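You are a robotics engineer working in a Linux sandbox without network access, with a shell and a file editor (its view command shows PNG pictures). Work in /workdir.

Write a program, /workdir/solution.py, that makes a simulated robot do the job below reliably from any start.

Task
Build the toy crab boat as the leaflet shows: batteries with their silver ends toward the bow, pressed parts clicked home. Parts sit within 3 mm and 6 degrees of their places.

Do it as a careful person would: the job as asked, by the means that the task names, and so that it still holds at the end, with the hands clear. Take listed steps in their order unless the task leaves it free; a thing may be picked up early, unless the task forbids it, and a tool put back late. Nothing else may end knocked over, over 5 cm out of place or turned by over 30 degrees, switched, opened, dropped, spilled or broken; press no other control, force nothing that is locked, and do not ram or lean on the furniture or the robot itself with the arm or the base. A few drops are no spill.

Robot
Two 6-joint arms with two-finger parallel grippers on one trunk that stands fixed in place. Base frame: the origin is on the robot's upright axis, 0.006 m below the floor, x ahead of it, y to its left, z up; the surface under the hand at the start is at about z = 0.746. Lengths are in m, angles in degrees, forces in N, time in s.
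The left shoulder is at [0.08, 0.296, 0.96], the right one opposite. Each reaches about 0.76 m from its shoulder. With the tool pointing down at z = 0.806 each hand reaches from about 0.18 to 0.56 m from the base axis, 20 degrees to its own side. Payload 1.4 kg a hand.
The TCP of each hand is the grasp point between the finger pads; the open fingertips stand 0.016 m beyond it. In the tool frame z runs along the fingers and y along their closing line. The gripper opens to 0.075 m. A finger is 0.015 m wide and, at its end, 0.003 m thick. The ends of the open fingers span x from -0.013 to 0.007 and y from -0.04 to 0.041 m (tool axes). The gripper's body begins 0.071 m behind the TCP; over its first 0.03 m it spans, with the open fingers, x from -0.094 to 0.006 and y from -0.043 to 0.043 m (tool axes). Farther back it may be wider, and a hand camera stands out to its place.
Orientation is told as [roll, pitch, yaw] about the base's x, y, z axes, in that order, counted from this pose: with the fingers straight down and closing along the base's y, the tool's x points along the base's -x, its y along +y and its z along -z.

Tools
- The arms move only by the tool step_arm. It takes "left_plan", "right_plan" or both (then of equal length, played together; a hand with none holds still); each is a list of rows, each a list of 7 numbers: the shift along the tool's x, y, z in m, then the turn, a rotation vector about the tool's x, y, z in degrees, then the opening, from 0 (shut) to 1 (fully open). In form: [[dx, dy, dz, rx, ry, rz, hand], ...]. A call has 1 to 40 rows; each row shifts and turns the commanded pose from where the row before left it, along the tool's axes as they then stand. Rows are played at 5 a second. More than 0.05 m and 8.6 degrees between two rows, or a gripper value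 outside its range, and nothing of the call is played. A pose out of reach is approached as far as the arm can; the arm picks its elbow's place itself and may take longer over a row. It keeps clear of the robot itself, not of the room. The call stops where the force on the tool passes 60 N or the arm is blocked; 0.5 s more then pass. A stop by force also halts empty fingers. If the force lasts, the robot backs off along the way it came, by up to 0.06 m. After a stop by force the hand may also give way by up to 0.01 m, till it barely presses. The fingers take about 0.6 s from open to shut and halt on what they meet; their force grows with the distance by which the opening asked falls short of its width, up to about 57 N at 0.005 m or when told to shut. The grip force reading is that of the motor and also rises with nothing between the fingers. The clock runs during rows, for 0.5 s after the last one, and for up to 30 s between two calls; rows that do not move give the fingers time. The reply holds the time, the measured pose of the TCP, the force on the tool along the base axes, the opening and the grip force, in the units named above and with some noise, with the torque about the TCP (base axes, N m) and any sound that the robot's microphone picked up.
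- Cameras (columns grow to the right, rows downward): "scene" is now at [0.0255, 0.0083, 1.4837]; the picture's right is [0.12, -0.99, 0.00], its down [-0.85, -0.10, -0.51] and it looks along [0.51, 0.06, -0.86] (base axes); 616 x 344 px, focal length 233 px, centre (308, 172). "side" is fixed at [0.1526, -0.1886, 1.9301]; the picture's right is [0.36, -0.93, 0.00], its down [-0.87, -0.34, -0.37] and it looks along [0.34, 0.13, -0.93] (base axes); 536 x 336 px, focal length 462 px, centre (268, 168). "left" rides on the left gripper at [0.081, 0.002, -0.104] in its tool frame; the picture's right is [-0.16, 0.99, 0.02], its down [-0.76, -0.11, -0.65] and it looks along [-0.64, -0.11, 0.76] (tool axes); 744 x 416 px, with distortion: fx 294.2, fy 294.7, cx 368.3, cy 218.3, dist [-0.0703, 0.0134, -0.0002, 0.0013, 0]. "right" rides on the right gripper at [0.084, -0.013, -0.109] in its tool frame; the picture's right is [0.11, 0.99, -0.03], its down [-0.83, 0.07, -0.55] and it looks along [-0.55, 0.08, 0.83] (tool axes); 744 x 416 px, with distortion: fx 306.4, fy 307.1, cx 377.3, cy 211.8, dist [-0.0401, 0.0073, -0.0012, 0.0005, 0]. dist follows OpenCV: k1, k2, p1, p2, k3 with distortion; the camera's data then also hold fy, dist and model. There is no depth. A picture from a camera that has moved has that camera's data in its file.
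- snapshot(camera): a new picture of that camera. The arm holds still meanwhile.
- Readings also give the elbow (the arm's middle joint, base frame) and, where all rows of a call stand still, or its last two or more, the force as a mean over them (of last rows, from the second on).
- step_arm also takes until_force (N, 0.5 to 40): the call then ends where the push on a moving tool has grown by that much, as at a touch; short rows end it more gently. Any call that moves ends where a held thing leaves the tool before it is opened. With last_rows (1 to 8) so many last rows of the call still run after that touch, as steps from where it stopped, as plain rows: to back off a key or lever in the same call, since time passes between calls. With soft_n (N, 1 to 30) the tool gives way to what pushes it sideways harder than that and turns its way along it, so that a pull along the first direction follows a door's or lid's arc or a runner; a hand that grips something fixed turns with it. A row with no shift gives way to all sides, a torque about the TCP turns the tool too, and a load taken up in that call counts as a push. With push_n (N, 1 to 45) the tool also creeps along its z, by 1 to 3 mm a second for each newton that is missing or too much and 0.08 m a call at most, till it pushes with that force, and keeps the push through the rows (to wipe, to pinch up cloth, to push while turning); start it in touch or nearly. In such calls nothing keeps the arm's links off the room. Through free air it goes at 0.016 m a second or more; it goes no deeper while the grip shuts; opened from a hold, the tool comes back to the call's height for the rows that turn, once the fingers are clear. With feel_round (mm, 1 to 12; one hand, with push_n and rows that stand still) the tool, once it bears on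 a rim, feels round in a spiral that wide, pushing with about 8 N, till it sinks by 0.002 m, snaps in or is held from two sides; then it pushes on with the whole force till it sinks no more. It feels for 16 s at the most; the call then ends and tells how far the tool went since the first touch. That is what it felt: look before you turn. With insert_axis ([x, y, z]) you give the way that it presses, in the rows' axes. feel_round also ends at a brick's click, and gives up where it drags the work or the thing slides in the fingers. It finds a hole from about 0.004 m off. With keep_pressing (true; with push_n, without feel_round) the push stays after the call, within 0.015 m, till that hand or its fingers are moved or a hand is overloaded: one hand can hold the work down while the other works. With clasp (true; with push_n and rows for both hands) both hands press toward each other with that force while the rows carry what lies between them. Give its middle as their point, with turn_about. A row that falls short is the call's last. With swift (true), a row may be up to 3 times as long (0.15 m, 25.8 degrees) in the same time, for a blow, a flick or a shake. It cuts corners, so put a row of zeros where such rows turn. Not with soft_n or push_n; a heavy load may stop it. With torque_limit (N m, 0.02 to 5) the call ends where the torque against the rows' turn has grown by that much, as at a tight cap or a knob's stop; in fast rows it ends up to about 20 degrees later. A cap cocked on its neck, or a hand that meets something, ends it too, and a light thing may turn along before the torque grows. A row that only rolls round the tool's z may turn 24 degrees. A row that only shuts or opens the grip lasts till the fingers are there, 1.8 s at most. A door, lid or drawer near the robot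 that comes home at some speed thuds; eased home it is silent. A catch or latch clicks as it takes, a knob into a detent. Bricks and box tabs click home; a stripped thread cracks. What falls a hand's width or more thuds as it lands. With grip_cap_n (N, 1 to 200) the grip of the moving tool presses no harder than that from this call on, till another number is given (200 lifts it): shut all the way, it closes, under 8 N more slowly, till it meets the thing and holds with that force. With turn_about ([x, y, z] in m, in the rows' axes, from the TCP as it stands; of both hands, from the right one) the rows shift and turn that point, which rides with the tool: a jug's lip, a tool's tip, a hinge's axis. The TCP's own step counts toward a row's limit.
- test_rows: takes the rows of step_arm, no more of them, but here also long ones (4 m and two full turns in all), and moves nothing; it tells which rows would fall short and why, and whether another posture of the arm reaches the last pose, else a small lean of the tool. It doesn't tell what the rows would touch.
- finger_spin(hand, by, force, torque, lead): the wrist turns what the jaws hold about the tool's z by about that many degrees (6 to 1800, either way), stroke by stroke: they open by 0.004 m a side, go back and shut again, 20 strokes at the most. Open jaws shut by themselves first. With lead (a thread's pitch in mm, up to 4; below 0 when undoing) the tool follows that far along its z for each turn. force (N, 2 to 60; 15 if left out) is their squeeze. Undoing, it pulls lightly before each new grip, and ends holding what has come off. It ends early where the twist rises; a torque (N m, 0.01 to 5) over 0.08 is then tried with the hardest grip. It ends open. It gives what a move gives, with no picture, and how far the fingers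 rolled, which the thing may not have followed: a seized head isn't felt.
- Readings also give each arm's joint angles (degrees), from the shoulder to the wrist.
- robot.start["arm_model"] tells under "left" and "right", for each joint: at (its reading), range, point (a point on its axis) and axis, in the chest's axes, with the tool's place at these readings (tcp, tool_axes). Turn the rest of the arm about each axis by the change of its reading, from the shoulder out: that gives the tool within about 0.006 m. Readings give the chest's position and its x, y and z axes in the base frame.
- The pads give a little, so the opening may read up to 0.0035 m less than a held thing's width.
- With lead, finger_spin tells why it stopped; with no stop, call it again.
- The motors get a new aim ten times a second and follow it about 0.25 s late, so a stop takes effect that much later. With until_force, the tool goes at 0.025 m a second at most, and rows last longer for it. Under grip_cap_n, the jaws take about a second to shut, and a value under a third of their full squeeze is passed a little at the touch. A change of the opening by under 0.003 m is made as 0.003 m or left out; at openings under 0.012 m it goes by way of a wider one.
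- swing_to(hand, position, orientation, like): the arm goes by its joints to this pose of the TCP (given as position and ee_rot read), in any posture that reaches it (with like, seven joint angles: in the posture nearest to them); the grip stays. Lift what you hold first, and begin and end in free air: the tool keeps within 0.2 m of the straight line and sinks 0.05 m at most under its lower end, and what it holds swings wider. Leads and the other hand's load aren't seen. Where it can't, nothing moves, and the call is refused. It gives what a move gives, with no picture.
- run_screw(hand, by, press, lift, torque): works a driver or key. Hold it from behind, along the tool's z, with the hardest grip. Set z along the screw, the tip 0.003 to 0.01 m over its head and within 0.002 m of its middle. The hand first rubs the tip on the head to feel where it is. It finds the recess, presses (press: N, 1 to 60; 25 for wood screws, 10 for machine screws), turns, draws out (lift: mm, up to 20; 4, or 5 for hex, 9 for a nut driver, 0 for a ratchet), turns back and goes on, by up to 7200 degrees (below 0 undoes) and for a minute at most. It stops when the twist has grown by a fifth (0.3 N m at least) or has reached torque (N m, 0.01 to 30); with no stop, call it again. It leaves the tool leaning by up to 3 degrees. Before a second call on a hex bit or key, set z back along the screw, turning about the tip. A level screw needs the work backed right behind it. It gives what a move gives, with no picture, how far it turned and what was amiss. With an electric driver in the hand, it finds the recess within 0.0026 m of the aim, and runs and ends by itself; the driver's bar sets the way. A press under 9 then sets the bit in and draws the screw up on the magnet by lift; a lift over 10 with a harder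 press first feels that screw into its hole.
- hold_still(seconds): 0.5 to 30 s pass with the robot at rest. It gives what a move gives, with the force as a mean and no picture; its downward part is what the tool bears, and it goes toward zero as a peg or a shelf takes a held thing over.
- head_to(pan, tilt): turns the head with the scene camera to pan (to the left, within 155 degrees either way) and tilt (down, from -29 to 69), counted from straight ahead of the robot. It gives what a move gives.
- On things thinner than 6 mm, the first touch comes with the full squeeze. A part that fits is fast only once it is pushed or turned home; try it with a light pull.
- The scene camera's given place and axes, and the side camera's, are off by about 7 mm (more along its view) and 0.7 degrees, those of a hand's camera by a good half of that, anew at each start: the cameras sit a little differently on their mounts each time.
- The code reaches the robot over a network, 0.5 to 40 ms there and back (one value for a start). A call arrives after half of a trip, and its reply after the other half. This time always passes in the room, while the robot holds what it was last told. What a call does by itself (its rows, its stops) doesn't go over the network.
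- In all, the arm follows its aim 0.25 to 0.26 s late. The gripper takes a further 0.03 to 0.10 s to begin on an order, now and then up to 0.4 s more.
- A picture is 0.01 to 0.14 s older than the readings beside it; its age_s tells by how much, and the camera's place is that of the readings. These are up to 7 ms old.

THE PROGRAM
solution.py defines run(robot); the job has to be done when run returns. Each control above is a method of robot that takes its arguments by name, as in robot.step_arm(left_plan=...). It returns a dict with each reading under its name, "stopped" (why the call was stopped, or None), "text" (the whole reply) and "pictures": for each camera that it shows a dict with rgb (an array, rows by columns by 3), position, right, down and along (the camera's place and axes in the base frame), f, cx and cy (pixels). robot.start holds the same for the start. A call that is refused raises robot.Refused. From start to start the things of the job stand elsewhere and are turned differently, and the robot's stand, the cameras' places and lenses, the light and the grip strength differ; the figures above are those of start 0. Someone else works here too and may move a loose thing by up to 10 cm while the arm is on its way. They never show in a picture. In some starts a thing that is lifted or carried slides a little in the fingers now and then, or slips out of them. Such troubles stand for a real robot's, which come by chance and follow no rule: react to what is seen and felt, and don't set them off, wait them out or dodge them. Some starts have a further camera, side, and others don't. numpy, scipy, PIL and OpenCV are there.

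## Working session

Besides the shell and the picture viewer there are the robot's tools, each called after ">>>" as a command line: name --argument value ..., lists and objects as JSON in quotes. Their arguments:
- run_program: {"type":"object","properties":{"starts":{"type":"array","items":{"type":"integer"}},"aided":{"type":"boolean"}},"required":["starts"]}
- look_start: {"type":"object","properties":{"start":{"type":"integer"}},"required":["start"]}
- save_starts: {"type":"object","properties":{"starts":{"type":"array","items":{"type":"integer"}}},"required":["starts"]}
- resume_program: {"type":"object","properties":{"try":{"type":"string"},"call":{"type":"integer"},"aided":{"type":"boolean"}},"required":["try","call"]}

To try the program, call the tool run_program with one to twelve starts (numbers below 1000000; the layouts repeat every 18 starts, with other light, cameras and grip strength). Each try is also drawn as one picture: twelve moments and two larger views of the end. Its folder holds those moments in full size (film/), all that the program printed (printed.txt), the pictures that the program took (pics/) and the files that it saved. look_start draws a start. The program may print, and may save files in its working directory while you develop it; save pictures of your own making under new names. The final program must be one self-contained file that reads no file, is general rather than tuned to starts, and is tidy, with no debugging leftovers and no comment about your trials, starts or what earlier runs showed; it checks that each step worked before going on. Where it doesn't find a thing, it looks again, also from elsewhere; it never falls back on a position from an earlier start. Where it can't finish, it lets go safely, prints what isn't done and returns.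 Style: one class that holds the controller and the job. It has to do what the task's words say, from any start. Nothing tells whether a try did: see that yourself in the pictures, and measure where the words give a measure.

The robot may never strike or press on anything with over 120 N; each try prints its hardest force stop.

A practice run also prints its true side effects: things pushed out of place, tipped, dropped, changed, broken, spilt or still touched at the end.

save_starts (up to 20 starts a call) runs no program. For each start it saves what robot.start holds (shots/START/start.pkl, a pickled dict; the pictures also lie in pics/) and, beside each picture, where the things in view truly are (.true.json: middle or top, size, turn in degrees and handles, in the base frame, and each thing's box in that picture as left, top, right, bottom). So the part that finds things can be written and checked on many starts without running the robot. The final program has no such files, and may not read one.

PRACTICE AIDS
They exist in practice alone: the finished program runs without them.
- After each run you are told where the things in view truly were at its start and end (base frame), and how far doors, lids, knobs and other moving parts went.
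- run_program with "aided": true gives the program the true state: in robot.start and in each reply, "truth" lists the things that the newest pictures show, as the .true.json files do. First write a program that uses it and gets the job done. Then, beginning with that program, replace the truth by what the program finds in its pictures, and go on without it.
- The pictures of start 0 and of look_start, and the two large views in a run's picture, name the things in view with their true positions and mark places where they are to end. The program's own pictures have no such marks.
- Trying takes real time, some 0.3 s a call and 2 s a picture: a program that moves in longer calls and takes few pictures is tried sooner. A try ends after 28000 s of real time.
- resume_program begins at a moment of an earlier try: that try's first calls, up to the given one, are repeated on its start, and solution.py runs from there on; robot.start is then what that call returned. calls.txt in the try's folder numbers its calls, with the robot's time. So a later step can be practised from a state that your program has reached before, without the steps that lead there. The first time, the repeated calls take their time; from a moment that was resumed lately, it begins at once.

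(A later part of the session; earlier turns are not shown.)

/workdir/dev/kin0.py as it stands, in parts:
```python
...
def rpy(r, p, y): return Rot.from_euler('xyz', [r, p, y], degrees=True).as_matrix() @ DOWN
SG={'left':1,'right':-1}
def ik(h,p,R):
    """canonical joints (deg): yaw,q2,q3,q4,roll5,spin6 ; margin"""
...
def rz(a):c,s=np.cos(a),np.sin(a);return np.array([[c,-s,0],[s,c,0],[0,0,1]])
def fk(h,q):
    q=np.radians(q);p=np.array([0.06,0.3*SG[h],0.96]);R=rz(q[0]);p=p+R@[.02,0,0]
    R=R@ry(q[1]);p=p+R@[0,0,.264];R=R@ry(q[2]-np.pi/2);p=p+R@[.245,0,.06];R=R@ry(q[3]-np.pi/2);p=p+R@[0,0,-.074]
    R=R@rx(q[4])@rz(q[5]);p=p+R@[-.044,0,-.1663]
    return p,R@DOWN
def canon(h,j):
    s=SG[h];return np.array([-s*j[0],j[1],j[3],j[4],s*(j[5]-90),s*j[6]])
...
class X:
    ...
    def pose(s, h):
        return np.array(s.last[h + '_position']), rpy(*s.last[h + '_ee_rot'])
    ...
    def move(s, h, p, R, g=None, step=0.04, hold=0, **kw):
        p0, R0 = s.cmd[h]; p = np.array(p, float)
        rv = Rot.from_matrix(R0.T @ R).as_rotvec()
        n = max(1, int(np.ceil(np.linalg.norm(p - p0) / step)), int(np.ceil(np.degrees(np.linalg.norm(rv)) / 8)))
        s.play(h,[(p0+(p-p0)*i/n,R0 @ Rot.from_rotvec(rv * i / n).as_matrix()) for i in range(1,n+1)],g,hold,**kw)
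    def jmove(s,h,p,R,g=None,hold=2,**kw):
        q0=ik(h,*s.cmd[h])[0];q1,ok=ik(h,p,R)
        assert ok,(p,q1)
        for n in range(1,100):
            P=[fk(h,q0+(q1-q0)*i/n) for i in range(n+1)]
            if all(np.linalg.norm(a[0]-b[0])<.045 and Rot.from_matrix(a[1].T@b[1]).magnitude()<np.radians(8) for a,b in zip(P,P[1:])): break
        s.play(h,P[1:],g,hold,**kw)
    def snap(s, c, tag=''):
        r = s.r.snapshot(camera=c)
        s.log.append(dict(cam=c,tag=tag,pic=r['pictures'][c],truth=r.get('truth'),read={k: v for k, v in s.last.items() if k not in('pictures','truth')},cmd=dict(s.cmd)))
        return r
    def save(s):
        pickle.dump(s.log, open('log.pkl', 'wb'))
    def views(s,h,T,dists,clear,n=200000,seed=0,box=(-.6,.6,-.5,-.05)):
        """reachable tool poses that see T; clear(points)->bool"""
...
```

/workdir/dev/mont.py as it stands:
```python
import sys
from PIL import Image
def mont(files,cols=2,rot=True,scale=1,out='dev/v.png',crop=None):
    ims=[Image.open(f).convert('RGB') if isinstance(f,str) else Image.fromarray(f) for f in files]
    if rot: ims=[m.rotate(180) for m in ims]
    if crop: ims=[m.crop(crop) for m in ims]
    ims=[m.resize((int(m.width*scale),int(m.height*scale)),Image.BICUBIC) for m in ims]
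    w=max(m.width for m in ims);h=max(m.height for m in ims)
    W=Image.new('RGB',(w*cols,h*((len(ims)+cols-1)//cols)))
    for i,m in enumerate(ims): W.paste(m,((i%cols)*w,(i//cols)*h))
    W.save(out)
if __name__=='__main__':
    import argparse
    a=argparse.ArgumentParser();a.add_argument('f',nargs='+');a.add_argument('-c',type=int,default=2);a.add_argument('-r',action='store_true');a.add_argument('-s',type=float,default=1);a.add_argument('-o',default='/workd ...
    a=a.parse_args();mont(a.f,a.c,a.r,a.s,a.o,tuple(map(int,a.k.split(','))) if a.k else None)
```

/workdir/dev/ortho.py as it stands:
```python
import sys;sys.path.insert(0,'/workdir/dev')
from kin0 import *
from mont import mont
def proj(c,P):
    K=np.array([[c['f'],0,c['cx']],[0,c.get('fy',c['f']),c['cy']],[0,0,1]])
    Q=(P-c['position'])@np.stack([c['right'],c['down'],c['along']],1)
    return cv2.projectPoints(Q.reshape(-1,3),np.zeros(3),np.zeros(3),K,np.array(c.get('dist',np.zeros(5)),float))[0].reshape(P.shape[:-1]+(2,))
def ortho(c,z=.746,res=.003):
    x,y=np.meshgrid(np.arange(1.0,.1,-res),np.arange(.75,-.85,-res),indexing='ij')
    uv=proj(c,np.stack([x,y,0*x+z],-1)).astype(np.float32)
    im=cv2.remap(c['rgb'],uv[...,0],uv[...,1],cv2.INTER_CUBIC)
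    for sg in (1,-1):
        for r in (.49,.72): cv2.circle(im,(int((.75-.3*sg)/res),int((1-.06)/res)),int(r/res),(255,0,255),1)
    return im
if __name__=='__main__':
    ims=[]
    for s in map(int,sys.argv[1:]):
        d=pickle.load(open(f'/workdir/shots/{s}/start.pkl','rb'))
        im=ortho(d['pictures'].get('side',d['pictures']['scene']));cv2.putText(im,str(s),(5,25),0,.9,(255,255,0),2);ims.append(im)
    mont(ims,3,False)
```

View /workdir/dev/v.png

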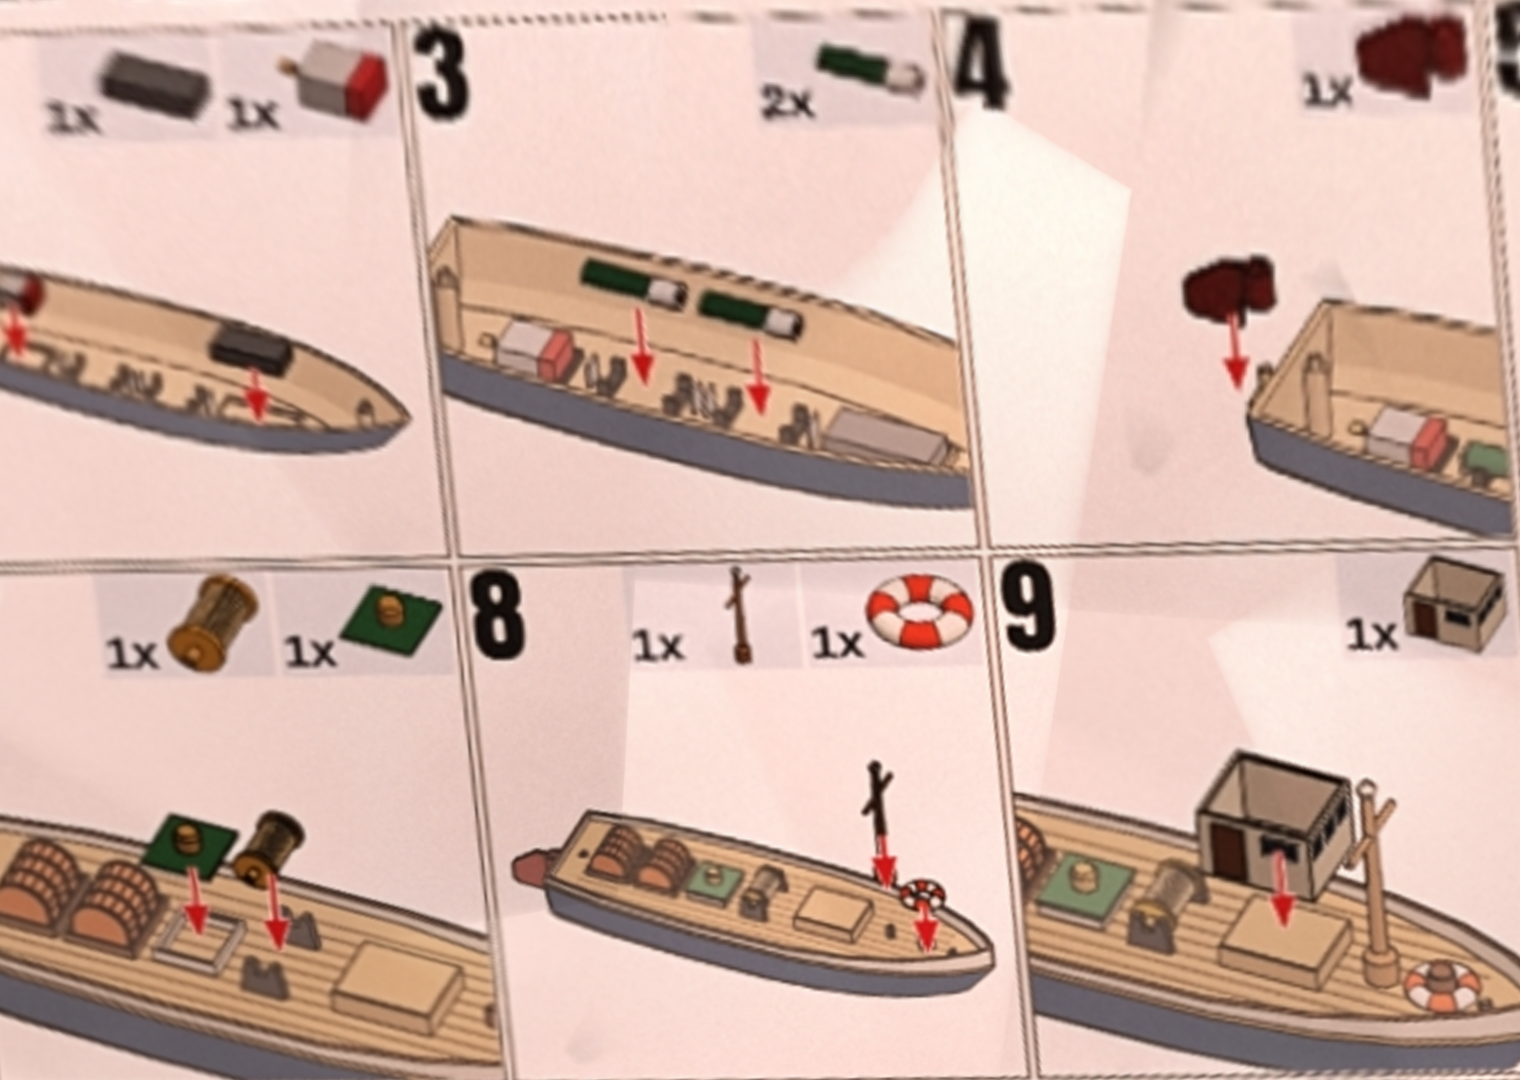

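View /workdir/dev/v2.png

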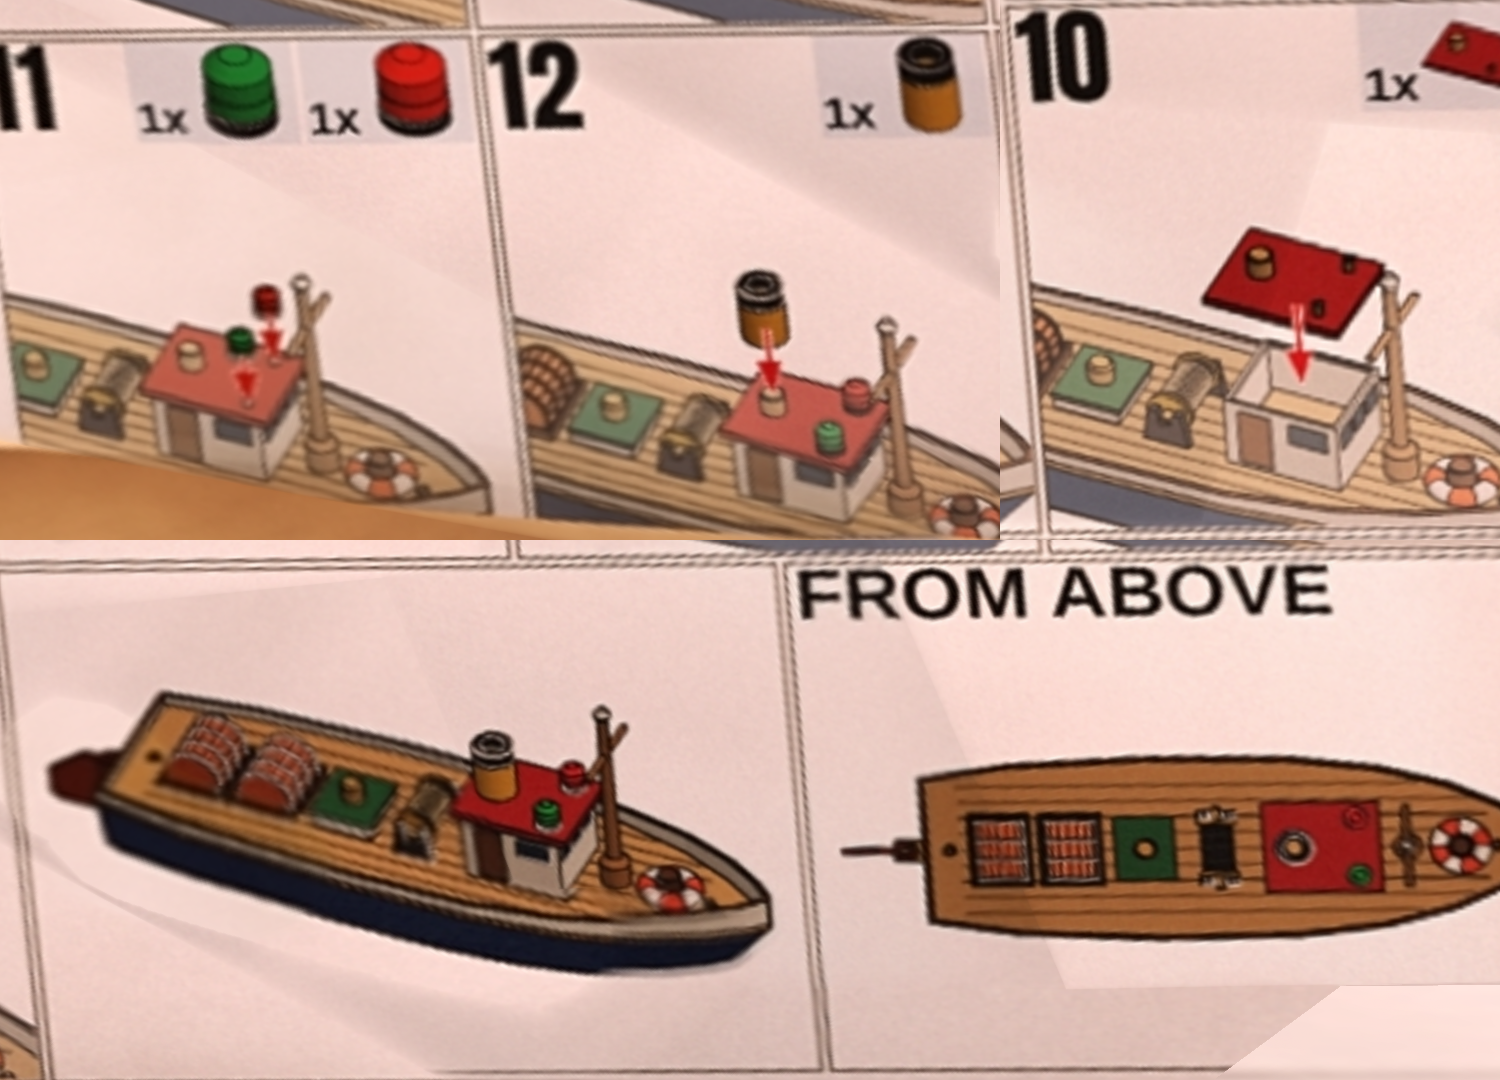

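```bash
cd /workdir; cat >> dev/kin0.py <<'E'
HP=np.array([[0,.045,.016],[0,-.045,.016],[-.095,.05,-.07],[-.095,-.05,-.07],[.11,.03,-.09],[.11,-.03,-.09],[-.044,0,-.2],[-.08,0,-.2],[0,0,-.07]])
def safe_go(x,h,p,R,clear):
    def okpath(a,b):
        q0,o0=ik(h,*a);q1,o1=ik(h,*b)
        if not o1: return False
        for t in np.linspace(0,1,25):
            pp,RR=fk(h,q0+(q1-q0)*t)
            if not clear(pp+HP@RR.T+[0,0,.008]).all(): return False
        return True
    a=x.cmd[h]
    if okpath(a,(p,R)): x.jmove(h,p,R);return True
    q0=ik(h,*a)[0];q1=ik(h,p,R)[0]
    for l in (8,16,24,32):
        dq=np.array([0,-l,0,0,0,0]);W=[a,fk(h,q0+dq),fk(h,q1+dq),(p,R)]
        if all(okpath(u,v) for u,v in zip(W,W[1:])):
            for k,w in enumerate(W[1:]): x.jmove(h,*w,hold=2*(k==2))
            return True
    return False
def survey(x,h,T,k,dists,clear,tag,seed=0):
    p,R,v,d,q=x.views(h,np.array(T),dists,clear,n=100000,seed=seed,box=(-.4,.4,-.45,-.1))
    m=(v[:,2]<-.3)&(abs(q[:,4])<45);p,R,v,d,q=p[m],R[m],v[m],d[m],q[m]
    if not len(p): print('none',tag);return
    ch=[int(np.argmin(d+.3*v[:,2]))]
    while len(ch)<k:
        ch.append(int(np.argmax(np.min(np.linalg.norm(v[:,None]-v[ch],axis=2),1)-4*d)))
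    for i in sorted(ch,key=lambda i:q[i,5]):
        if safe_go(x,h,p[i],R[i],clear): x.snap(h,tag)
        else: print('skip',tag)
def all_truth(r):
    return r['truth']
E
cat > solution.py <<'E'
import sys;sys.path.insert(0,'/workdir/dev')
from kin0 import *
def run(robot):
    x = X(robot)
    home=lambda h:(np.array([0.28,0.42*SG[h],1.0]),rpy(0,-15,20*SG[h]))
    for h in SG: x.jmove(h,*home(h))
    x.snap('scene');tr=x.snap('side')['truth']
    print(type(tr),len(tr))
    if isinstance(tr,dict): tr=tr['things']
    mast=np.array([t['centre'] for t in tr if 'mast' in t['name']][0])
    A=np.array([.62,.09,.746]);B=np.array([.665,-.37,.746]);u=(B-A)/np.linalg.norm(B-A);n=np.cross([0,0,1],u)
    up=n*np.sin(.4)+np.array([0,0,np.cos(.4)]);N=np.cross(u,up);N*=-np.sign(N[0])
    def clear(W):
        z=W[...,2]
        hull=(abs(W[...,0]-.5)<.09)&(abs(W[...,1]+.06)<.24)
        return (z>.815)&(~hull|(z>.875))&(((W-A)@N>.03)|(z>1.08)|((W-A)@u<-.06)|((W-A)@u>.52))&((np.linalg.norm(W[...,:2]-mast[:2],axis=-1)>.09)|(z>.92))
    for h in SG:
        for T in ([.51,.13,.8],[.51,.06,.78],[.5,-.03,.78]) if h=='left' else ([.5,-.03,.78],[.5,-.12,.78],[.5,-.21,.8]):
            survey(x,h,T,5,(.13,.3),clear,'hull')
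        for T in ([.35,.12,.75],[.345,.02,.75]) if h=='left' else ([.34,-.03,.75],[.33,-.14,.75]):
            survey(x,h,T,4,(.12,.3),clear,'deck')
        if h=='left': survey(x,h,[.59,.27,.75],4,(.14,.3),clear,'rack')
        for t in tr:
            if t['centre'][1]*SG[h]>0 and 'deck' not in t['name']:
                survey(x,h,t['centre'],3,(.1,.3),clear,t['name'])
        safe_go(x,h,*home(h),clear)
    x.save()
E
```

```text
(no output)
```

>>> run_program --starts '[9]' --aided true

```text
start 9: the program ran to its end; ended at 180 s after 130 calls; force stops 0; side effects: none; picture: runs/005_start9/film.png
truly, at the start (base frame, m): ballast bar middle [0.412, 0.297, 0.756], turned 87.0 degrees; toy creel middle [0.351, 0.238, 0.761], turned 150.0 degrees; toy creel middle [0.378, 0.457, 0.761], turned -57.0 degrees; fish hatch middle [0.476, 0.332, 0.758], turned 126.0 degrees; winch drum middle [0.75, 0.405, 0.759], turned -154.0 degrees; wheelhouse middle [0.49, -0.36, 0.769], turned -23.0 degrees; smoke stack middle [0.402, -0.277, 0.766], turned -1.0 degrees; boat mast middle [0.704, 0.185, 0.816], turned 18.0 degrees; life ring middle [0.427, -0.09, 0.753], turned 8.0 degrees; boat rudder middle [0.519, 0.245, 0.753], turned -58.0 degrees; battery middle [0.703, 0.322, 0.755], turned -73.0 degrees; battery middle [0.315, 0.335, 0.755], turned -21.0 degrees; boat motor middle [0.763, 0.16, 0.757], turned -111.0 degrees; boat deck middle [0.342, -0.014, 0.76], turned -94.0 degrees; cabin roof middle [0.624, -0.42, 0.76], turned -37.0 degrees; red side light middle [0.502, -0.432, 0.754], turned -86.0 degrees
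truly, at the end (base frame, m): ballast bar middle [0.412, 0.297, 0.756], turned 87.0 degrees; toy creel middle [0.351, 0.238, 0.761], turned 150.0 degrees; toy creel middle [0.378, 0.457, 0.761], turned -57.0 degrees; fish hatch middle [0.476, 0.332, 0.758], turned 126.0 degrees; winch drum middle [0.75, 0.405, 0.759], turned -154.0 degrees; wheelhouse middle [0.49, -0.36, 0.769], turned -23.0 degrees; smoke stack middle [0.402, -0.277, 0.766], turned -1.0 degrees; boat mast middle [0.704, 0.185, 0.816], turned 18.0 degrees; life ring middle [0.427, -0.09, 0.753], turned 8.0 degrees; boat rudder middle [0.519, 0.245, 0.753], turned -58.0 degrees; battery middle [0.703, 0.322, 0.755], turned -73.0 degrees; battery middle [0.315, 0.335, 0.755], turned -21.0 degrees; boat motor middle [0.763, 0.16, 0.757], turned -111.0 degrees; boat deck middle [0.342, -0.014, 0.76], turned -94.0 degrees; cabin roof middle [0.624, -0.42, 0.76], turned -37.0 degrees; red side light middle [0.502, -0.432, 0.754], turned -86.0 degrees
  ! right hand out of reach, approached as far as the arm can: row 1 (row 1: the arm would meet the other arm; short by 0.024 m and 3.0 degrees)
  ! right hand out of reach, approached as far as the arm can: row 9 (row 9: the arm can't take that pose from this posture; short by 0.01 m and 5.0 degrees)
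skip hull
  ! right hand out of reach, approached as far as the arm can: row 2 (row 2: the arm can't take that pose from this posture; short by 0.002 m and 4.0 degrees)
  ! right hand out of reach, approached as far as the arm can: row 2 (row 2: the arm can't take that pose from this posture; short by 0.031 m and 4.0 degrees)
  ! right hand out of reach, approached as far as the arm can: row 2 (row 2: the arm can't take that pose from this posture; short by 0.006 m and 8.0 degrees)
  ! right hand out of reach, approached as far as the arm can: row 1 (row 1: the arm can't take that pose from this posture; short by 0.015 m and 7.0 degrees)
  ! right hand out of reach, approached as far as the arm can: row 2 (row 2: the arm can't take that pose from this posture; short by 0.033 m and 4.0 degrees)
  ! right hand out of reach, approached as far as the arm can: row 3 (row 3: joint 4, 6 at its end (1 is at the shoulder); short by 0.006 m and 4.0 degrees)
  ! right hand out of reach, approached as far as the arm can: row 2 (row 2: joint 6 at its end (1 is at the shoulder); short by 0.034 m and 4.0 degrees)
  ! right hand out of reach, approached as far as the arm can: row 9 (row 9: the arm would meet the other arm; short by 0.016 m and 6.0 degrees)
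  ! right hand out of reach, approached as far as the arm can: row 1 (row 1: the arm would meet the other arm; short by 0.027 m and 4.0 degrees)
skip deck
  ! right hand out of reach, approached as far as the arm can: row 1 (row 1: joint 4 at its end (1 is at the shoulder); short by 0.023 m and 4.0 degrees)
  ! right hand out of reach, approached as far as the arm can: row 2 (row 2: joint 4 at its end (1 is at the shoulder); short by 0.004 m and 4.0 degrees)
  ! right hand out of reach, approached as far as the arm can: row 8 (row 8: the arm can't take that pose from this posture; short by 0.003 m and 6.0 degrees)
  ! right hand out of reach, approached as far as the arm can: row 1 (row 1: the arm can't take that pose from this posture; short by 0.022 m and 3.0 degrees)
skip smoke stack
skip life ring
skip life ring
skip cabin roof
skip cabin roof
skip cabin roof
skip red side light
skip red side light
skip red side light
```

```bash
cd /workdir; cat > dev/lv.py <<'E'
import sys;sys.path.insert(0,'/workdir/dev')
from ortho import *
import glob
L=pickle.load(open(glob.glob(f'/workdir/runs/{sys.argv[1]}*/log.pkl')[0],'rb'))
if len(sys.argv)==2: print([(i,l['cam'][0],l['tag']) for i,l in enumerate(L)])
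else:
    ims=[]
    for i in map(int,sys.argv[2:]):
        m=L[i]['pic']['rgb'][::-1,::-1].copy();cv2.putText(m,str(i),(5,25),0,.8,(255,255,0),2);ims.append(m)
    mont(ims,2,False)
E
python3 dev/lv.py 005; python3 dev/lv.py 005 2 4 6 8 9 13
```

```text
[(0, 's', ''), (1, 's', ''), (2, 'l', 'hull'), (3, 'l', 'hull'), (4, 'l', 'hull'), (5, 'l', 'hull'), (6, 'l', 'hull'), (7, 'l', 'hull'), (8, 'l', 'hull'), (9, 'l', 'hull'), (10, 'l', 'hull'), (11, 'l', 'hull'), (12, 'l', 'hull'), (13, 'l', 'hull'), (14, 'r', 'hull'), (15, 'r', 'hull'), (16, 'r', 'hull'), (17, 'r', 'hull'), (18, 'r', 'hull'), (19, 'r', 'hull'), (20, 'r', 'hull'), (21, 'r', 'hull'), (22, 'r', 'hull'), (23, 'r', 'hull'), (24, 'r', 'hull'), (25, 'r', 'hull'), (26, 'r', 'deck'), (27, 'r', 'deck'), (28, 'r', 'deck'), (29, 'r', 'deck'), (30, 'r', 'deck'), (31, 'r', 'deck'), (32, 'r', 'deck'), (33, 'r', 'wheelhouse'), (34, 'r', 'wheelhouse'), (35, 'r', 'wheelhouse'), (36, 'r', 'smoke stack'), (37, 'r', 'smoke stack'), (38, 'r', 'life ring')]
```

View /workdir/dev/v.png

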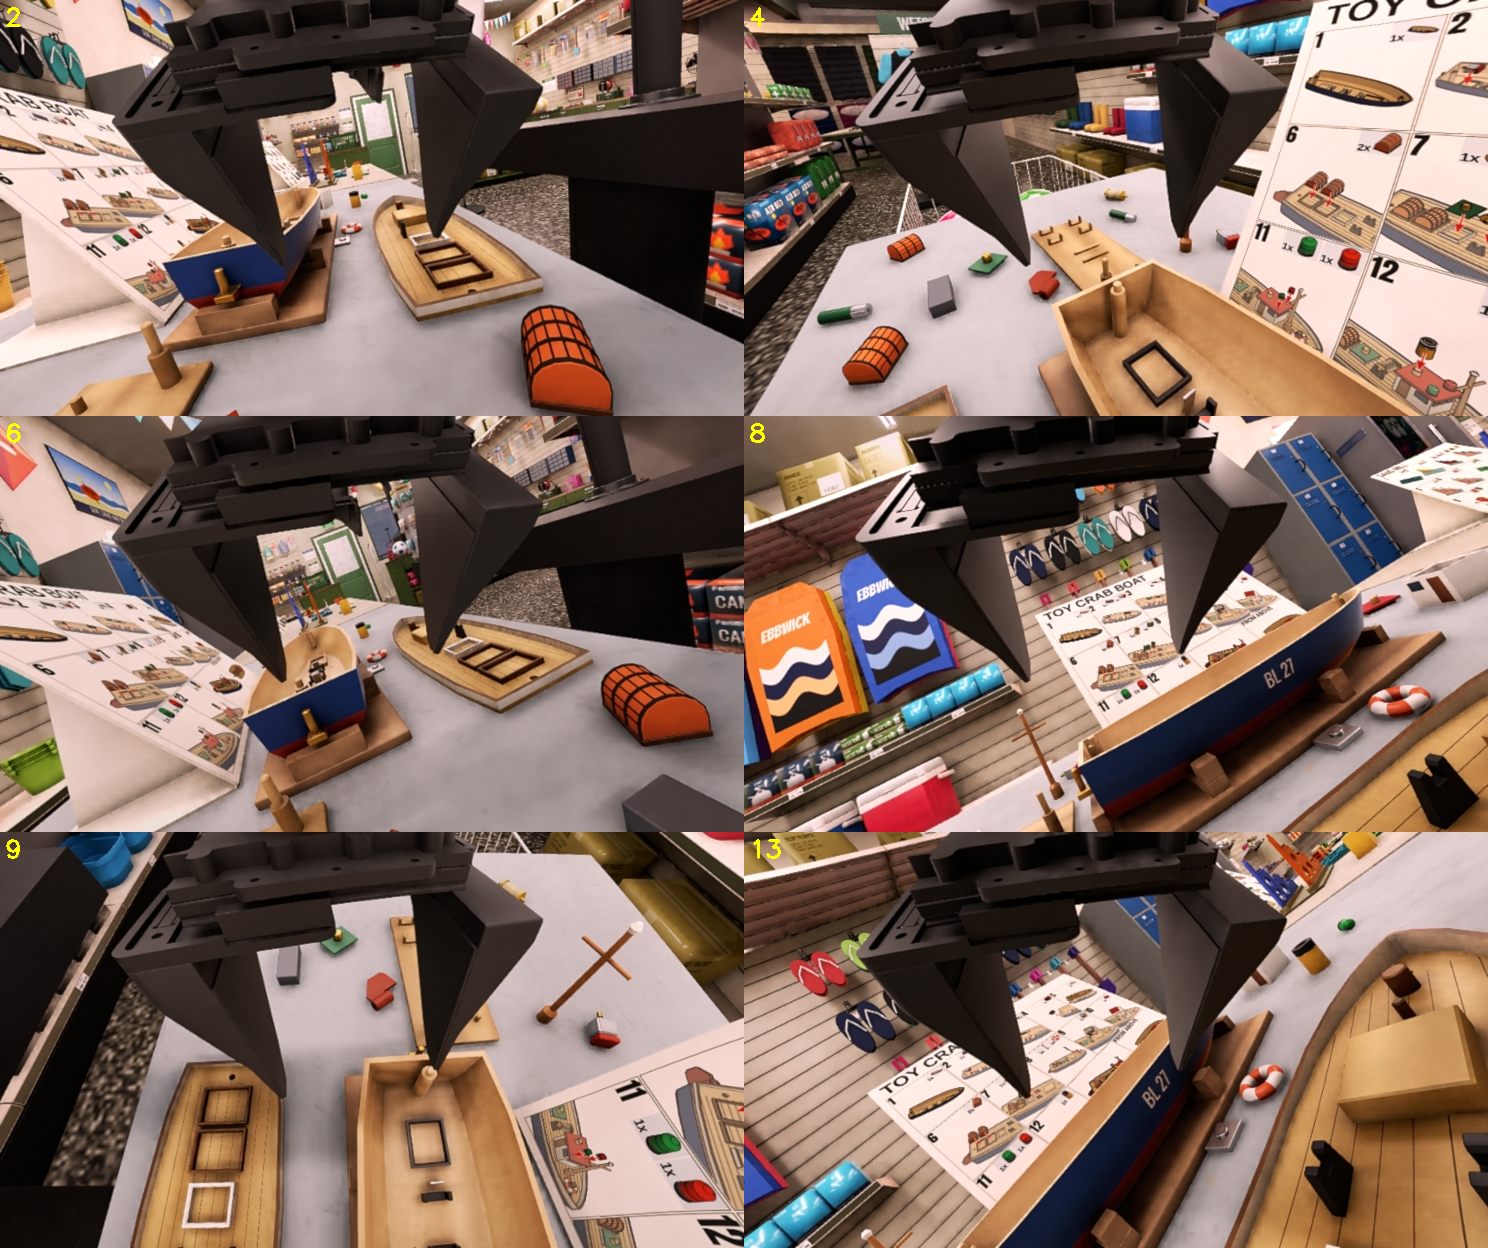

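```bash
cd /workdir; python3 - <<'E'
import sys;sys.path.insert(0,'dev')
from ortho import *
for f in ('004','005'):
  L=pickle.load(open(f'runs/{f}_start9/log.pkl','rb'))[2:14]
  pq=None
  for l in L:
    h=l['cam'];r=l['read'];qm=ik(h,np.array(r[h+'_position']),rpy(*r[h+'_ee_rot']))[0];qc=ik(h,*l['cmd'][h])[0]
    print(h[0],qc.round(0),(canon(h,r[h+'_joint angles'])-qc).round(1),((np.array(r[h+'_position'])-l['cmd'][h][0])*1e3).round(1),r[h+'_contact_force'])
E
cat > solution.py <<'E'
import sys;sys.path.insert(0,'/workdir/dev')
from kin0 import *
def run(robot):
    x = X(robot);h='right'
    R=rpy(0,-25,0);p=np.array([.45,-.5,.85])
    x.jmove(h,p+[0,0,.1],R);x.verbose=True
    x.move(h,p,R)
    x.move(h,p,R);x.move(h,p,R,hold=10)
    for d in ([.002,0,0],)*3+([-.002,0,0],)*4+([0,.002,0],)*3+([0,-.002,0],)*4+([0,0,.002],)*4+([0,0,-.002],)*4:
        p=p+d;x.move(h,p,R)
    x.move(h,[.45,-.5,.79],R,g=0,hold=3)
    x.move(h,[.45,-.5,.73],R,step=.005,until_force=6)
    print(x.pose(h)[0])
    x.move(h,[.45,-.5,.73],R,hold=3);print(x.pose(h)[0])
    x.move(h,[.45,-.5,.79],R,hold=3);print(x.pose(h)[0])
    print(robot.test_rows(right_plan=[[0,0,0,0,0,0,0],[-1,0,0,0,0,0,0]]))
    r=robot.swing_to(hand=h,position=[.45,-.5,.85],orientation=[0,-25,0]);print(r['t'],r['right_position'],r['right_ee_rot'])
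    x.cmd[h]=(np.array([.45,-.5,.85]),R)
    x.move(h,[.45,-.5,.85],R,hold=3)
E
```

```text
l [-33.  54.  53.   1.  40. -10.] [-0.  -0.6  0.7  1.1 -0.9  0.2] [-3.  -1.  -1.6] [-4.8, 3.4, -0.7]
l [-27.  49.  65.  11. -10.  -4.] [-0.6  1.5  0.  -1.5  0.9 -0.5] [  1.4  -4.4 -12.4] [5.1, -3.8, -1.3]
l [-25.  57.  44.  47.  28.  26.] [-0.5 -1.7  2.2 -1.5 -0.6 -0.5] [-2.2 -5.4  6.1] [-7.2, 3.3, -2.6]
l [-33.  51.  66. -22.  23.   2.] [ 0.4  2.1 -1.3  1.5  0.4  0.5] [  3.7   3.5 -19.9] [5.0, -3.3, 0.0]
l [-36.  64.  37.  25.  27.  44.] [ 0.3 -1.3  1.1 -1.1 -0.6 -0.9] [2.3 2.2 9.5] [-6.3, 5.8, -1.0]
l [-37.  56.  49.  35.  20.  58.] [ 0.4  1.1  0.3 -1.5  0.6 -0.8] [  6.1   3.9 -10.7] [6.1, -3.5, 1.0]
r [24. 46. 64.  0. 14. 23.] [ 0.2 -1.2  0.6  2.  -0.6 -0.6] [-6.7 -1.5  1.8] [-5.4, -3.0, -0.8]
r [21. 49. 61. 13. 20.  3.] [ 0.4 -1.7  1.5 -1.3 -0.7  0.7] [-1.3  1.3  9.9] [-6.2, -2.5, -1.6]
r [ 22.  45.  74.   8.  -5. -46.] [-0.3  1.4 -1.   1.1  0.5  1. ] [  0.3  -2.3 -11.4] [3.8, 1.8, 0.2]
r [14. 40. 73. -2. 23. 27.] [ 0.3  2.  -0.1  1.1 -0.8 -1. ] [ -1.7   1.6 -25.6] [3.0, 0.8, -1.7]
r [11. 54. 48. 31. 35.  3.] [ 0.2 -1.3  0.9 -1.2 -0.7  0.5] [1.7 1.  9.3] [-5.3, 0.5, -0.9]
r [ 12.  41.  81.   5.   3. -40.] [-0.3  1.9 -1.3  1.4  0.5  0.5] [ -0.5  -2.1 -14.8] [5.2, 1.3, 0.3]
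l [ -4.  29. 104.  43. -40. -89.] [ 0.4 -0.8  0.9  0.4  0.9  0.8] [-5.6  4.9 -0.4] [-2.7, 0.1, 0.3]
l [  4.  34. 102.  19. -41.  48.] [-0.6 -1.3  1.   0.1  0.8 -0.5] [-4.3 -2.6  2.7] [-3.0, -0.6, 1.1]
l [-31.  55.  42.  82.  27.  92.] [-0.1 -0.6  0.2 -0.2 -0.6 -0.4] [-1.  -2.6  3.9] [-2.6, 3.4, -0.4]
l [ -0.  41.  80.  59. -29. 106.] [-0.2 -0.8 -0.3  0.1  0.8 -0.3] [1.2 0.  4.7] [0.0, 0.5, -0.2]
l [  -1.   35.   93.   47.  -44. -101.] [ 0.3 -0.8 -0.2  0.4  0.7  0.3] [1.5 4.  5.8] [-0.1, 0.8, 0.4]
l [-21.  41.  67.  53.  -3.  -2.] [ 0.1 -1.1  1.5 -1.1 -0.2 -0.3] [-0.4  1.   2.1] [-3.9, 2.4, -0.8]
l [-47.  12. 137. -19.  42.   9.] [ 0.3 -0.6 -0.5 -0.  -0.6 -0.6] [ 3.5 -2.5  5.5] [1.3, -0.8, 0.9]
l [-16.  39.  76.  62. -13. 110.] [-0.4 -1.   1.  -0.5  0.6 -0.4] [-2.3 -1.5  3. ] [-4.0, 0.1, -0.9]
l [-47.  31.  91.  51.  34. 111.] [-0.2 -0.4 -0.7  0.6 -0.7 -0.1] [-0.7 -3.4  5.1] [0.0, -1.2, 1.1]
l [-19.  42.  69.  47. -35. -74.] [-0.6 -0.8  0.8  0.6  0.7  0.6] [-6.5 -1.   1.2] [-5.2, 0.5, -1.0]
l [-48.  31.  93.  28.  10. -65.] [-0.2 -0.8 -0.2  0.3 -0.5 -0.2] [-0.9 -2.9  6.9] [0.1, 0.0, 1.1]
l [-53.  26. 121. -16.  38. -13.] [ 0.3  1.4 -0.8  1.3 -0.9 -0.2] [ 0.4  0.6 -9.5] [2.8, -2.5, -1.6]
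```

>>> run_program --starts '[0]'

```text
start 0: the program ran to its end; ended at 34 s after 33 calls; force stops 0; side effects: none; picture: runs/006_start0/film.png
truly, at the start (base frame, m): ballast bar middle [0.644, 0.384, 0.754], turned 24.0 degrees; toy creel middle [0.693, 0.491, 0.76], turned 111.0 degrees; toy creel middle [0.281, 0.197, 0.76], turned 159.0 degrees; fish hatch middle [0.452, 0.214, 0.756], turned -97.0 degrees; winch drum middle [0.446, 0.352, 0.757], turned -23.0 degrees; wheelhouse middle [0.705, -0.082, 0.768], turned -152.0 degrees; smoke stack middle [0.356, -0.349, 0.764], turned 6.0 degrees; boat mast middle [0.435, 0.487, 0.815], turned 26.0 degrees; life ring middle [0.535, -0.385, 0.751], turned -4.0 degrees; boat rudder middle [0.35, 0.44, 0.768], turned 59.0 degrees; battery middle [0.35, 0.228, 0.753], turned -126.0 degrees; battery middle [0.32, 0.346, 0.753], turned -154.0 degrees; boat motor middle [0.425, 0.106, 0.755], turned -41.0 degrees; boat deck middle [0.348, -0.051, 0.759], turned 101.0 degrees; cabin roof middle [0.722, -0.496, 0.758], turned 48.0 degrees; red side light middle [0.52, -0.256, 0.753], turned -20.0 degrees
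truly, at the end (base frame, m): ballast bar middle [0.644, 0.384, 0.754], turned 24.0 degrees; toy creel middle [0.693, 0.491, 0.76], turned 111.0 degrees; toy creel middle [0.281, 0.197, 0.76], turned 159.0 degrees; fish hatch middle [0.452, 0.214, 0.756], turned -97.0 degrees; winch drum middle [0.446, 0.352, 0.757], turned -23.0 degrees; wheelhouse middle [0.705, -0.082, 0.768], turned -152.0 degrees; smoke stack middle [0.356, -0.349, 0.764], turned 6.0 degrees; boat mast middle [0.435, 0.487, 0.815], turned 26.0 degrees; life ring middle [0.535, -0.385, 0.751], turned -4.0 degrees; boat rudder middle [0.35, 0.44, 0.768], turned 59.0 degrees; battery middle [0.35, 0.228, 0.753], turned -126.0 degrees; battery middle [0.32, 0.346, 0.753], turned -154.0 degrees; boat motor middle [0.425, 0.106, 0.755], turned -41.0 degrees; boat deck middle [0.348, -0.051, 0.759], turned 101.0 degrees; cabin roof middle [0.722, -0.496, 0.758], turned 48.0 degrees; red side light middle [0.52, -0.256, 0.753], turned -20.0 degrees
8 -0.1] dq [ 0.36  0.29  1.26 -0.95 -0.8  -0.31] F [-0.4, 0.5, -0.5] None t 20.8 real 0.4
right n 1 cmd [ 0.448 -0.502  0.858] err [-4.6  3.6 -9.7] [ 0.   1.2 -0.1] dq [ 0.36  0.45  1.49 -0.85 -0.8  -0.31] F [-1.1, 1.6, -1.3] None t 21.5 real 0.4
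right n 1 cmd [ 0.448 -0.502  0.856] err [-4.9  3.8 -7.9] [ 0.   1.3 -0.1] dq [ 0.36  0.29  1.26 -0.35 -0.8  -0.31] F [-0.5, -0.1, -1.0] None t 22.3 real 0.5
right n 1 cmd [ 0.448 -0.502  0.854] err [-4.9  3.8 -6. ] [ 0.   1.3 -0.1] dq [ 0.36  0.12  1.03 -0.05 -0.8  -0.31] F [-0.5, 1.2, -1.2] None t 23.0 real 0.4
right n 1 cmd [ 0.448 -0.502  0.852] err [-4.9  3.7 -4.1] [ 0.   1.3 -0.1] dq [ 0.36 -0.05  0.8   0.35 -0.8  -0.21] F [-0.2, 0.6, -1.4] None t 23.8 real 0.4
right n 1 cmd [ 0.448 -0.502  0.85 ] err [-4.9  3.7 -2.2] [ 0.   1.3 -0.1] dq [ 0.36 -0.22  0.58  0.74 -0.8  -0.21] F [-0.1, 0.7, -0.4] None t 24.5 real 0.4
right n 5 cmd [ 0.45 -0.5   0.79] err [ 1.2 -2.6  6.6] [-0.7 -0.1 -0.1] dq [-0.02 -0.64 -0.58  0.89 -0.55  0.05] F [0.6, -0.2, 1.7] None t 26.0 real 0.8
  ! stopped in row 12 (right hand): the force on the tool changed by as much as was asked; the commanded pose now lies on the row's line, as far along as the tool got
right n 13 cmd [ 0.45 -0.5   0.73] err [ 3.6 -4.  36.2] [-1.  -0.5 -0.1] dq [-0.02 -4.94 -1.23  5.35 -0.65  0.15] F [-1.2, 0.0, 3.5] stopped in row 12 (right hand): the force on the tool changed by as much as was asked; the commanded pose now lies on the row's line, as far along as the tool got t 28.9 real 1.5
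[ 0.4536 -0.504   0.7662]
right n 4 cmd [ 0.45 -0.5   0.73] err [ 3.6 -4.  36.3] [-1.  -0.5 -0.1] dq [-0.02 -4.94 -1.23  5.35 -0.65  0.15] F [-1.6, 0.4, 3.7] None t 30.2 real 1.0
[ 0.4536 -0.504   0.7663]
right n 5 cmd [ 0.45 -0.5   0.79] err [ 1.2 -2.3 26.1] [-0.5  0.3 -0.2] dq [ 0.08 -2.64 -2.48  5.19 -0.65  0.05] F [0.0, 1.1, -1.4] None t 31.8 real 0.9
[ 0.4512 -0.5023  0.8161]
{'stopped': None, 'text': "right hand would fall short: row 2 (row 2: the arm can't take that pose from this posture; short by 0.844 m and 0.0 degrees; no clear posture reaches the last pose from here)", 'right hand would fall short': "row 2 (row 2: the arm can't take that pose from this posture; short by 0.844 m and 0.0 degrees; no clear posture reaches the last pose from here)", 'pictures': {}}
32.6 [0.4471, -0.4994, 0.8352] [-0.1, -24.0, -0.1]
right n 4 cmd [ 0.45 -0.5   0.85] err [ -4.5   1.3 -11.9] [ 0.1  1.3 -0.1] dq [ 0.08  1.04  1.09 -0.85 -0.55  0.05] F [-0.4, 0.1, -2.4] None t 33.9 real 0.6
```

```bash
cd /workdir; head -21 runs/006_start0/printed.txt | cut -c 14-140
```

```text
 [ 0.45 -0.5   0.85] err [-7.   2.1  6.8] [ 0.1  1.5 -0.5] dq [ 0.08 -0.96 -0.51  2.75 -0.75 -0.25] F [-0.6, -0.6, 0.5] None t 
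 [ 0.45 -0.5   0.85] err [ 0.7 -2.   7.7] [-0.9 -0.4 -0.4] dq [ 0.08 -0.96 -0.31  0.55 -0.75 -0.15] F [-0.2, 0.5, 1.7] None t 5
d [ 0.45 -0.5   0.85] err [ 0.7 -2.   7.7] [-0.9 -0.4 -0.4] dq [ 0.08 -0.96 -0.31  0.55 -0.75 -0.15] F [0.3, 0.2, 1.4] None t 8
 [ 0.452 -0.5    0.85 ] err [-1.1 -1.3  7.8] [-0.8 -0.3 -0.3] dq [ 0.05 -1.21  0.23  0.28 -0.7  -0.02] F [-1.7, 1.8, 1.4] None 
 [ 0.454 -0.5    0.85 ] err [-3.4 -0.8  5. ] [-0.7 -0.  -0.2] dq [-0.09 -1.26  0.77  0.11 -0.65  0.  ] F [-2.1, 2.1, 0.6] None 
 [ 0.456 -0.5    0.85 ] err [-5.7  0.1  3.4] [-0.5  0.2 -0.2] dq [-0.12 -1.3   1.32 -0.07 -0.6   0.13] F [-2.5, 1.7, 0.5] None 
 [ 0.454 -0.5    0.85 ] err [-3.9 -0.4  3.4] [-0.5  0.2 -0.3] dq [-0.09 -0.96  0.77  0.21 -0.65  0.  ] F [-2.3, 1.4, 1.0] None 
 [ 0.452 -0.5    0.85 ] err [-1.9 -1.   3.5] [-0.5  0.2 -0.3] dq [ 0.05 -0.71  0.23  0.38 -0.7  -0.02] F [-1.0, 1.5, -0.1] None
 [ 0.45 -0.5   0.85] err [-0.1 -1.4  3.6] [-0.6  0.2 -0.4] dq [ 0.08 -0.36 -0.31  0.55 -0.75 -0.15] F [0.9, -0.7, 0.6] None t 1
 [ 0.448 -0.5    0.85 ] err [-0.2 -0.6  1.6] [-0.5  0.4 -0.4] dq [ 0.22 -0.02 -0.45  0.51 -0.81 -0.28] F [1.5, -0.9, 0.4] None 
 [ 0.448 -0.498  0.85 ] err [-0.3 -2.1  1.3] [-0.5  0.5 -0.3] dq [-0.03  0.18 -0.67  0.68 -0.71 -0.05] F [2.6, -1.1, 0.9] None 
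 [ 0.448 -0.496  0.85 ] err [-1.2 -2.2 -0.6] [-0.3  0.6 -0.1] dq [-0.07  0.39 -0.59  0.65 -0.62  0.08] F [2.4, -0.8, 1.5] None 
 [ 0.448 -0.494  0.85 ] err [-1.5 -3.1 -1.3] [-0.3  0.8 -0.1] dq [-0.22  0.59 -0.71  0.71 -0.53  0.32] F [2.9, -1.6, 1.1] None 
 [ 0.448 -0.496  0.85 ] err [-1.3 -1.7 -1.4] [-0.3  0.7 -0.1] dq [-0.07  0.39 -0.39  0.45 -0.62  0.08] F [0.7, -0.4, -0.4] None
 [ 0.448 -0.498  0.85 ] err [-1.9 -0.7 -1.4] [-0.3  0.7 -0.2] dq [ 0.07  0.18 -0.07  0.28 -0.71 -0.05] F [2.2, -0.6, 0.0] None 
 [ 0.448 -0.5    0.85 ] err [-2.2  0.9 -1.6] [-0.3  0.7 -0.3] dq [ 0.22 -0.02  0.25  0.21 -0.81 -0.28] F [1.5, -0.5, 0.6] None 
 [ 0.448 -0.502  0.85 ] err [-2.2  2.6 -1.7] [-0.4  0.7 -0.3] dq [ 0.36 -0.22  0.58  0.04 -0.8  -0.31] F [0.6, 0.3, 0.0] None t
 [ 0.448 -0.502  0.852] err [-2.2  2.5 -3.6] [-0.4  0.7 -0.2] dq [ 0.36 -0.05  0.8  -0.35 -0.8  -0.31] F [-0.6, 0.5, 0.3] None 
 [ 0.448 -0.502  0.854] err [-2.3  2.4 -5.5] [-0.4  0.7 -0.2] dq [ 0.36  0.12  1.03 -0.75 -0.8  -0.21] F [-0.7, 0.9, -1.3] None
 [ 0.448 -0.502  0.856] err [-3.   2.5 -7.4] [-0.3  0.8 -0.1] dq [ 0.36  0.29  1.26 -0.95 -0.8  -0.31] F [-0.4, 0.5, -0.5] None
 [ 0.448 -0.502  0.858] err [-4.6  3.6 -9.7] [ 0.   1.2 -0.1] dq [ 0.36  0.45  1.49 -0.85 -0.8  -0.31] F [-1.1, 1.6, -1.3] None
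```

```bash
cd /workdir; cat >> dev/kin0.py <<'E'
def safe_go(x,h,p,R,clear):
    def okpath(q0,q1):
        for t in np.linspace(0,1,20)[1:-1]:
            pp,RR=fk(h,q0+(q1-q0)*t)
            if not clear(pp+HP@RR.T+[0,0,.004]).all(): return False
        return True
    q0=ik(h,*x.cmd[h])[0];q1=ik(h,p,R)[0]
    if okpath(q0,q1): x.jmove(h,p,R,hold=3);return True
    rng=np.random.default_rng(0)
    for k in range(600):
        a=q0+[0,-1,0,0,0,0]*np.array(k/20)+rng.normal(size=6)*k/40;b=q1+[0,-1,0,0,0,0]*np.array(k/20)+rng.normal(size=6)*k/40
        if min(a[2],b[2])>33 and ik(h,*fk(h,a))[1] and ik(h,*fk(h,b))[1] and okpath(q0,a) and okpath(b,q1) and okpath(a,b):
            x.jmove(h,*fk(h,a),hold=0);x.jmove(h,*fk(h,b),hold=0);x.jmove(h,p,R,hold=3)
            return True
    return False
E
cat > solution.py <<'E'
import sys;sys.path.insert(0,'/workdir/dev')
from kin0 import *
def run(robot):
    x = X(robot)
    home=lambda h:(np.array([0.28,0.48*SG[h],1.0]),rpy(0,-15,30*SG[h]))
    for h in SG:
        x.last=robot.swing_to(hand=h,position=list(home(h)[0]),orientation=[0,-15,30*SG[h]]);x.cmd[h]=home(h)
    x.snap('scene');tr=x.snap('side')['truth']
    mast=np.array([t['centre'] for t in tr if 'mast' in t['name']][0])
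    A=np.array([.62,.09,.746]);B=np.array([.665,-.37,.746]);u=(B-A)/np.linalg.norm(B-A);n=np.cross([0,0,1],u)
    up=n*np.sin(.4)+np.array([0,0,np.cos(.4)]);N=np.cross(u,up);N*=-np.sign(N[0])
    def clear(W):
        z=W[...,2]
        hull=(abs(W[...,0]-.5)<.09)&(abs(W[...,1]+.06)<.24)
        return (z>.815)&(~hull|(z>.875))&(((W-A)@N>.03)|(z>1.08)|((W-A)@u<-.06)|((W-A)@u>.52))&((np.linalg.norm(W[...,:2]-mast[:2],axis=-1)>.09)|(z>.92))&(W[...,0]>.18)
    for h in SG:
        for T in ([.51,.13,.8],[.51,.06,.78],[.5,-.03,.78]) if h=='left' else ([.5,.03,.78],[.5,-.05,.78],[.5,-.12,.78],[.5,-.21,.8]):
            survey(x,h,T,4,(.13,.3),clear,'hull',vz=-.75)
        for T in ([.35,.12,.75],[.345,.02,.75]) if h=='left' else ([.34,-.03,.75],[.33,-.14,.75]):
            survey(x,h,T,4,(.12,.3),clear,'deck',vz=-.5)
        if h=='left': survey(x,h,[.59,.27,.75],4,(.14,.3),clear,'rack',vz=-.5)
        for t in tr+[dict(name='green',centre=[.372,-.36,.755])]:
            if t['centre'][1]*SG[h]>0 and 'deck' not in t['name']:
                survey(x,h,t['centre'],3,(.08,.3),clear,t['name'],vz=-.45)
        print(safe_go(x,h,*home(h),clear))
    x.save()
    # the right gripper seen by the left camera
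    x.jmove('right',np.array([.36,-.1,1.0]),rpy(0,-15,30))
    x.jmove('left',np.array([.36,.12,1.0]),rpy(0,-50,-85))
    for yaw,g in ((0,1),(0,0),(90,0),(90,.3),(90,1),(45,1),(-60,1),(140,1)):
        x.jmove('right',np.array([.36,-.14,.97]),rpy(0,-15,30)@rz(np.radians(30-yaw)),g=g,hold=5);x.snap('left','grip');x.snap('right','own')
    x.save()
E
sed -i 's/def survey(x,h,T,k,dists,clear,tag,seed=0):/def survey(x,h,T,k,dists,clear,tag,seed=0,vz=-.3):/; s/m=(v\[:,2\]<-.3)/m=(v[:,2]<vz)/' dev/kin0.py
```

```text
(no output)
```

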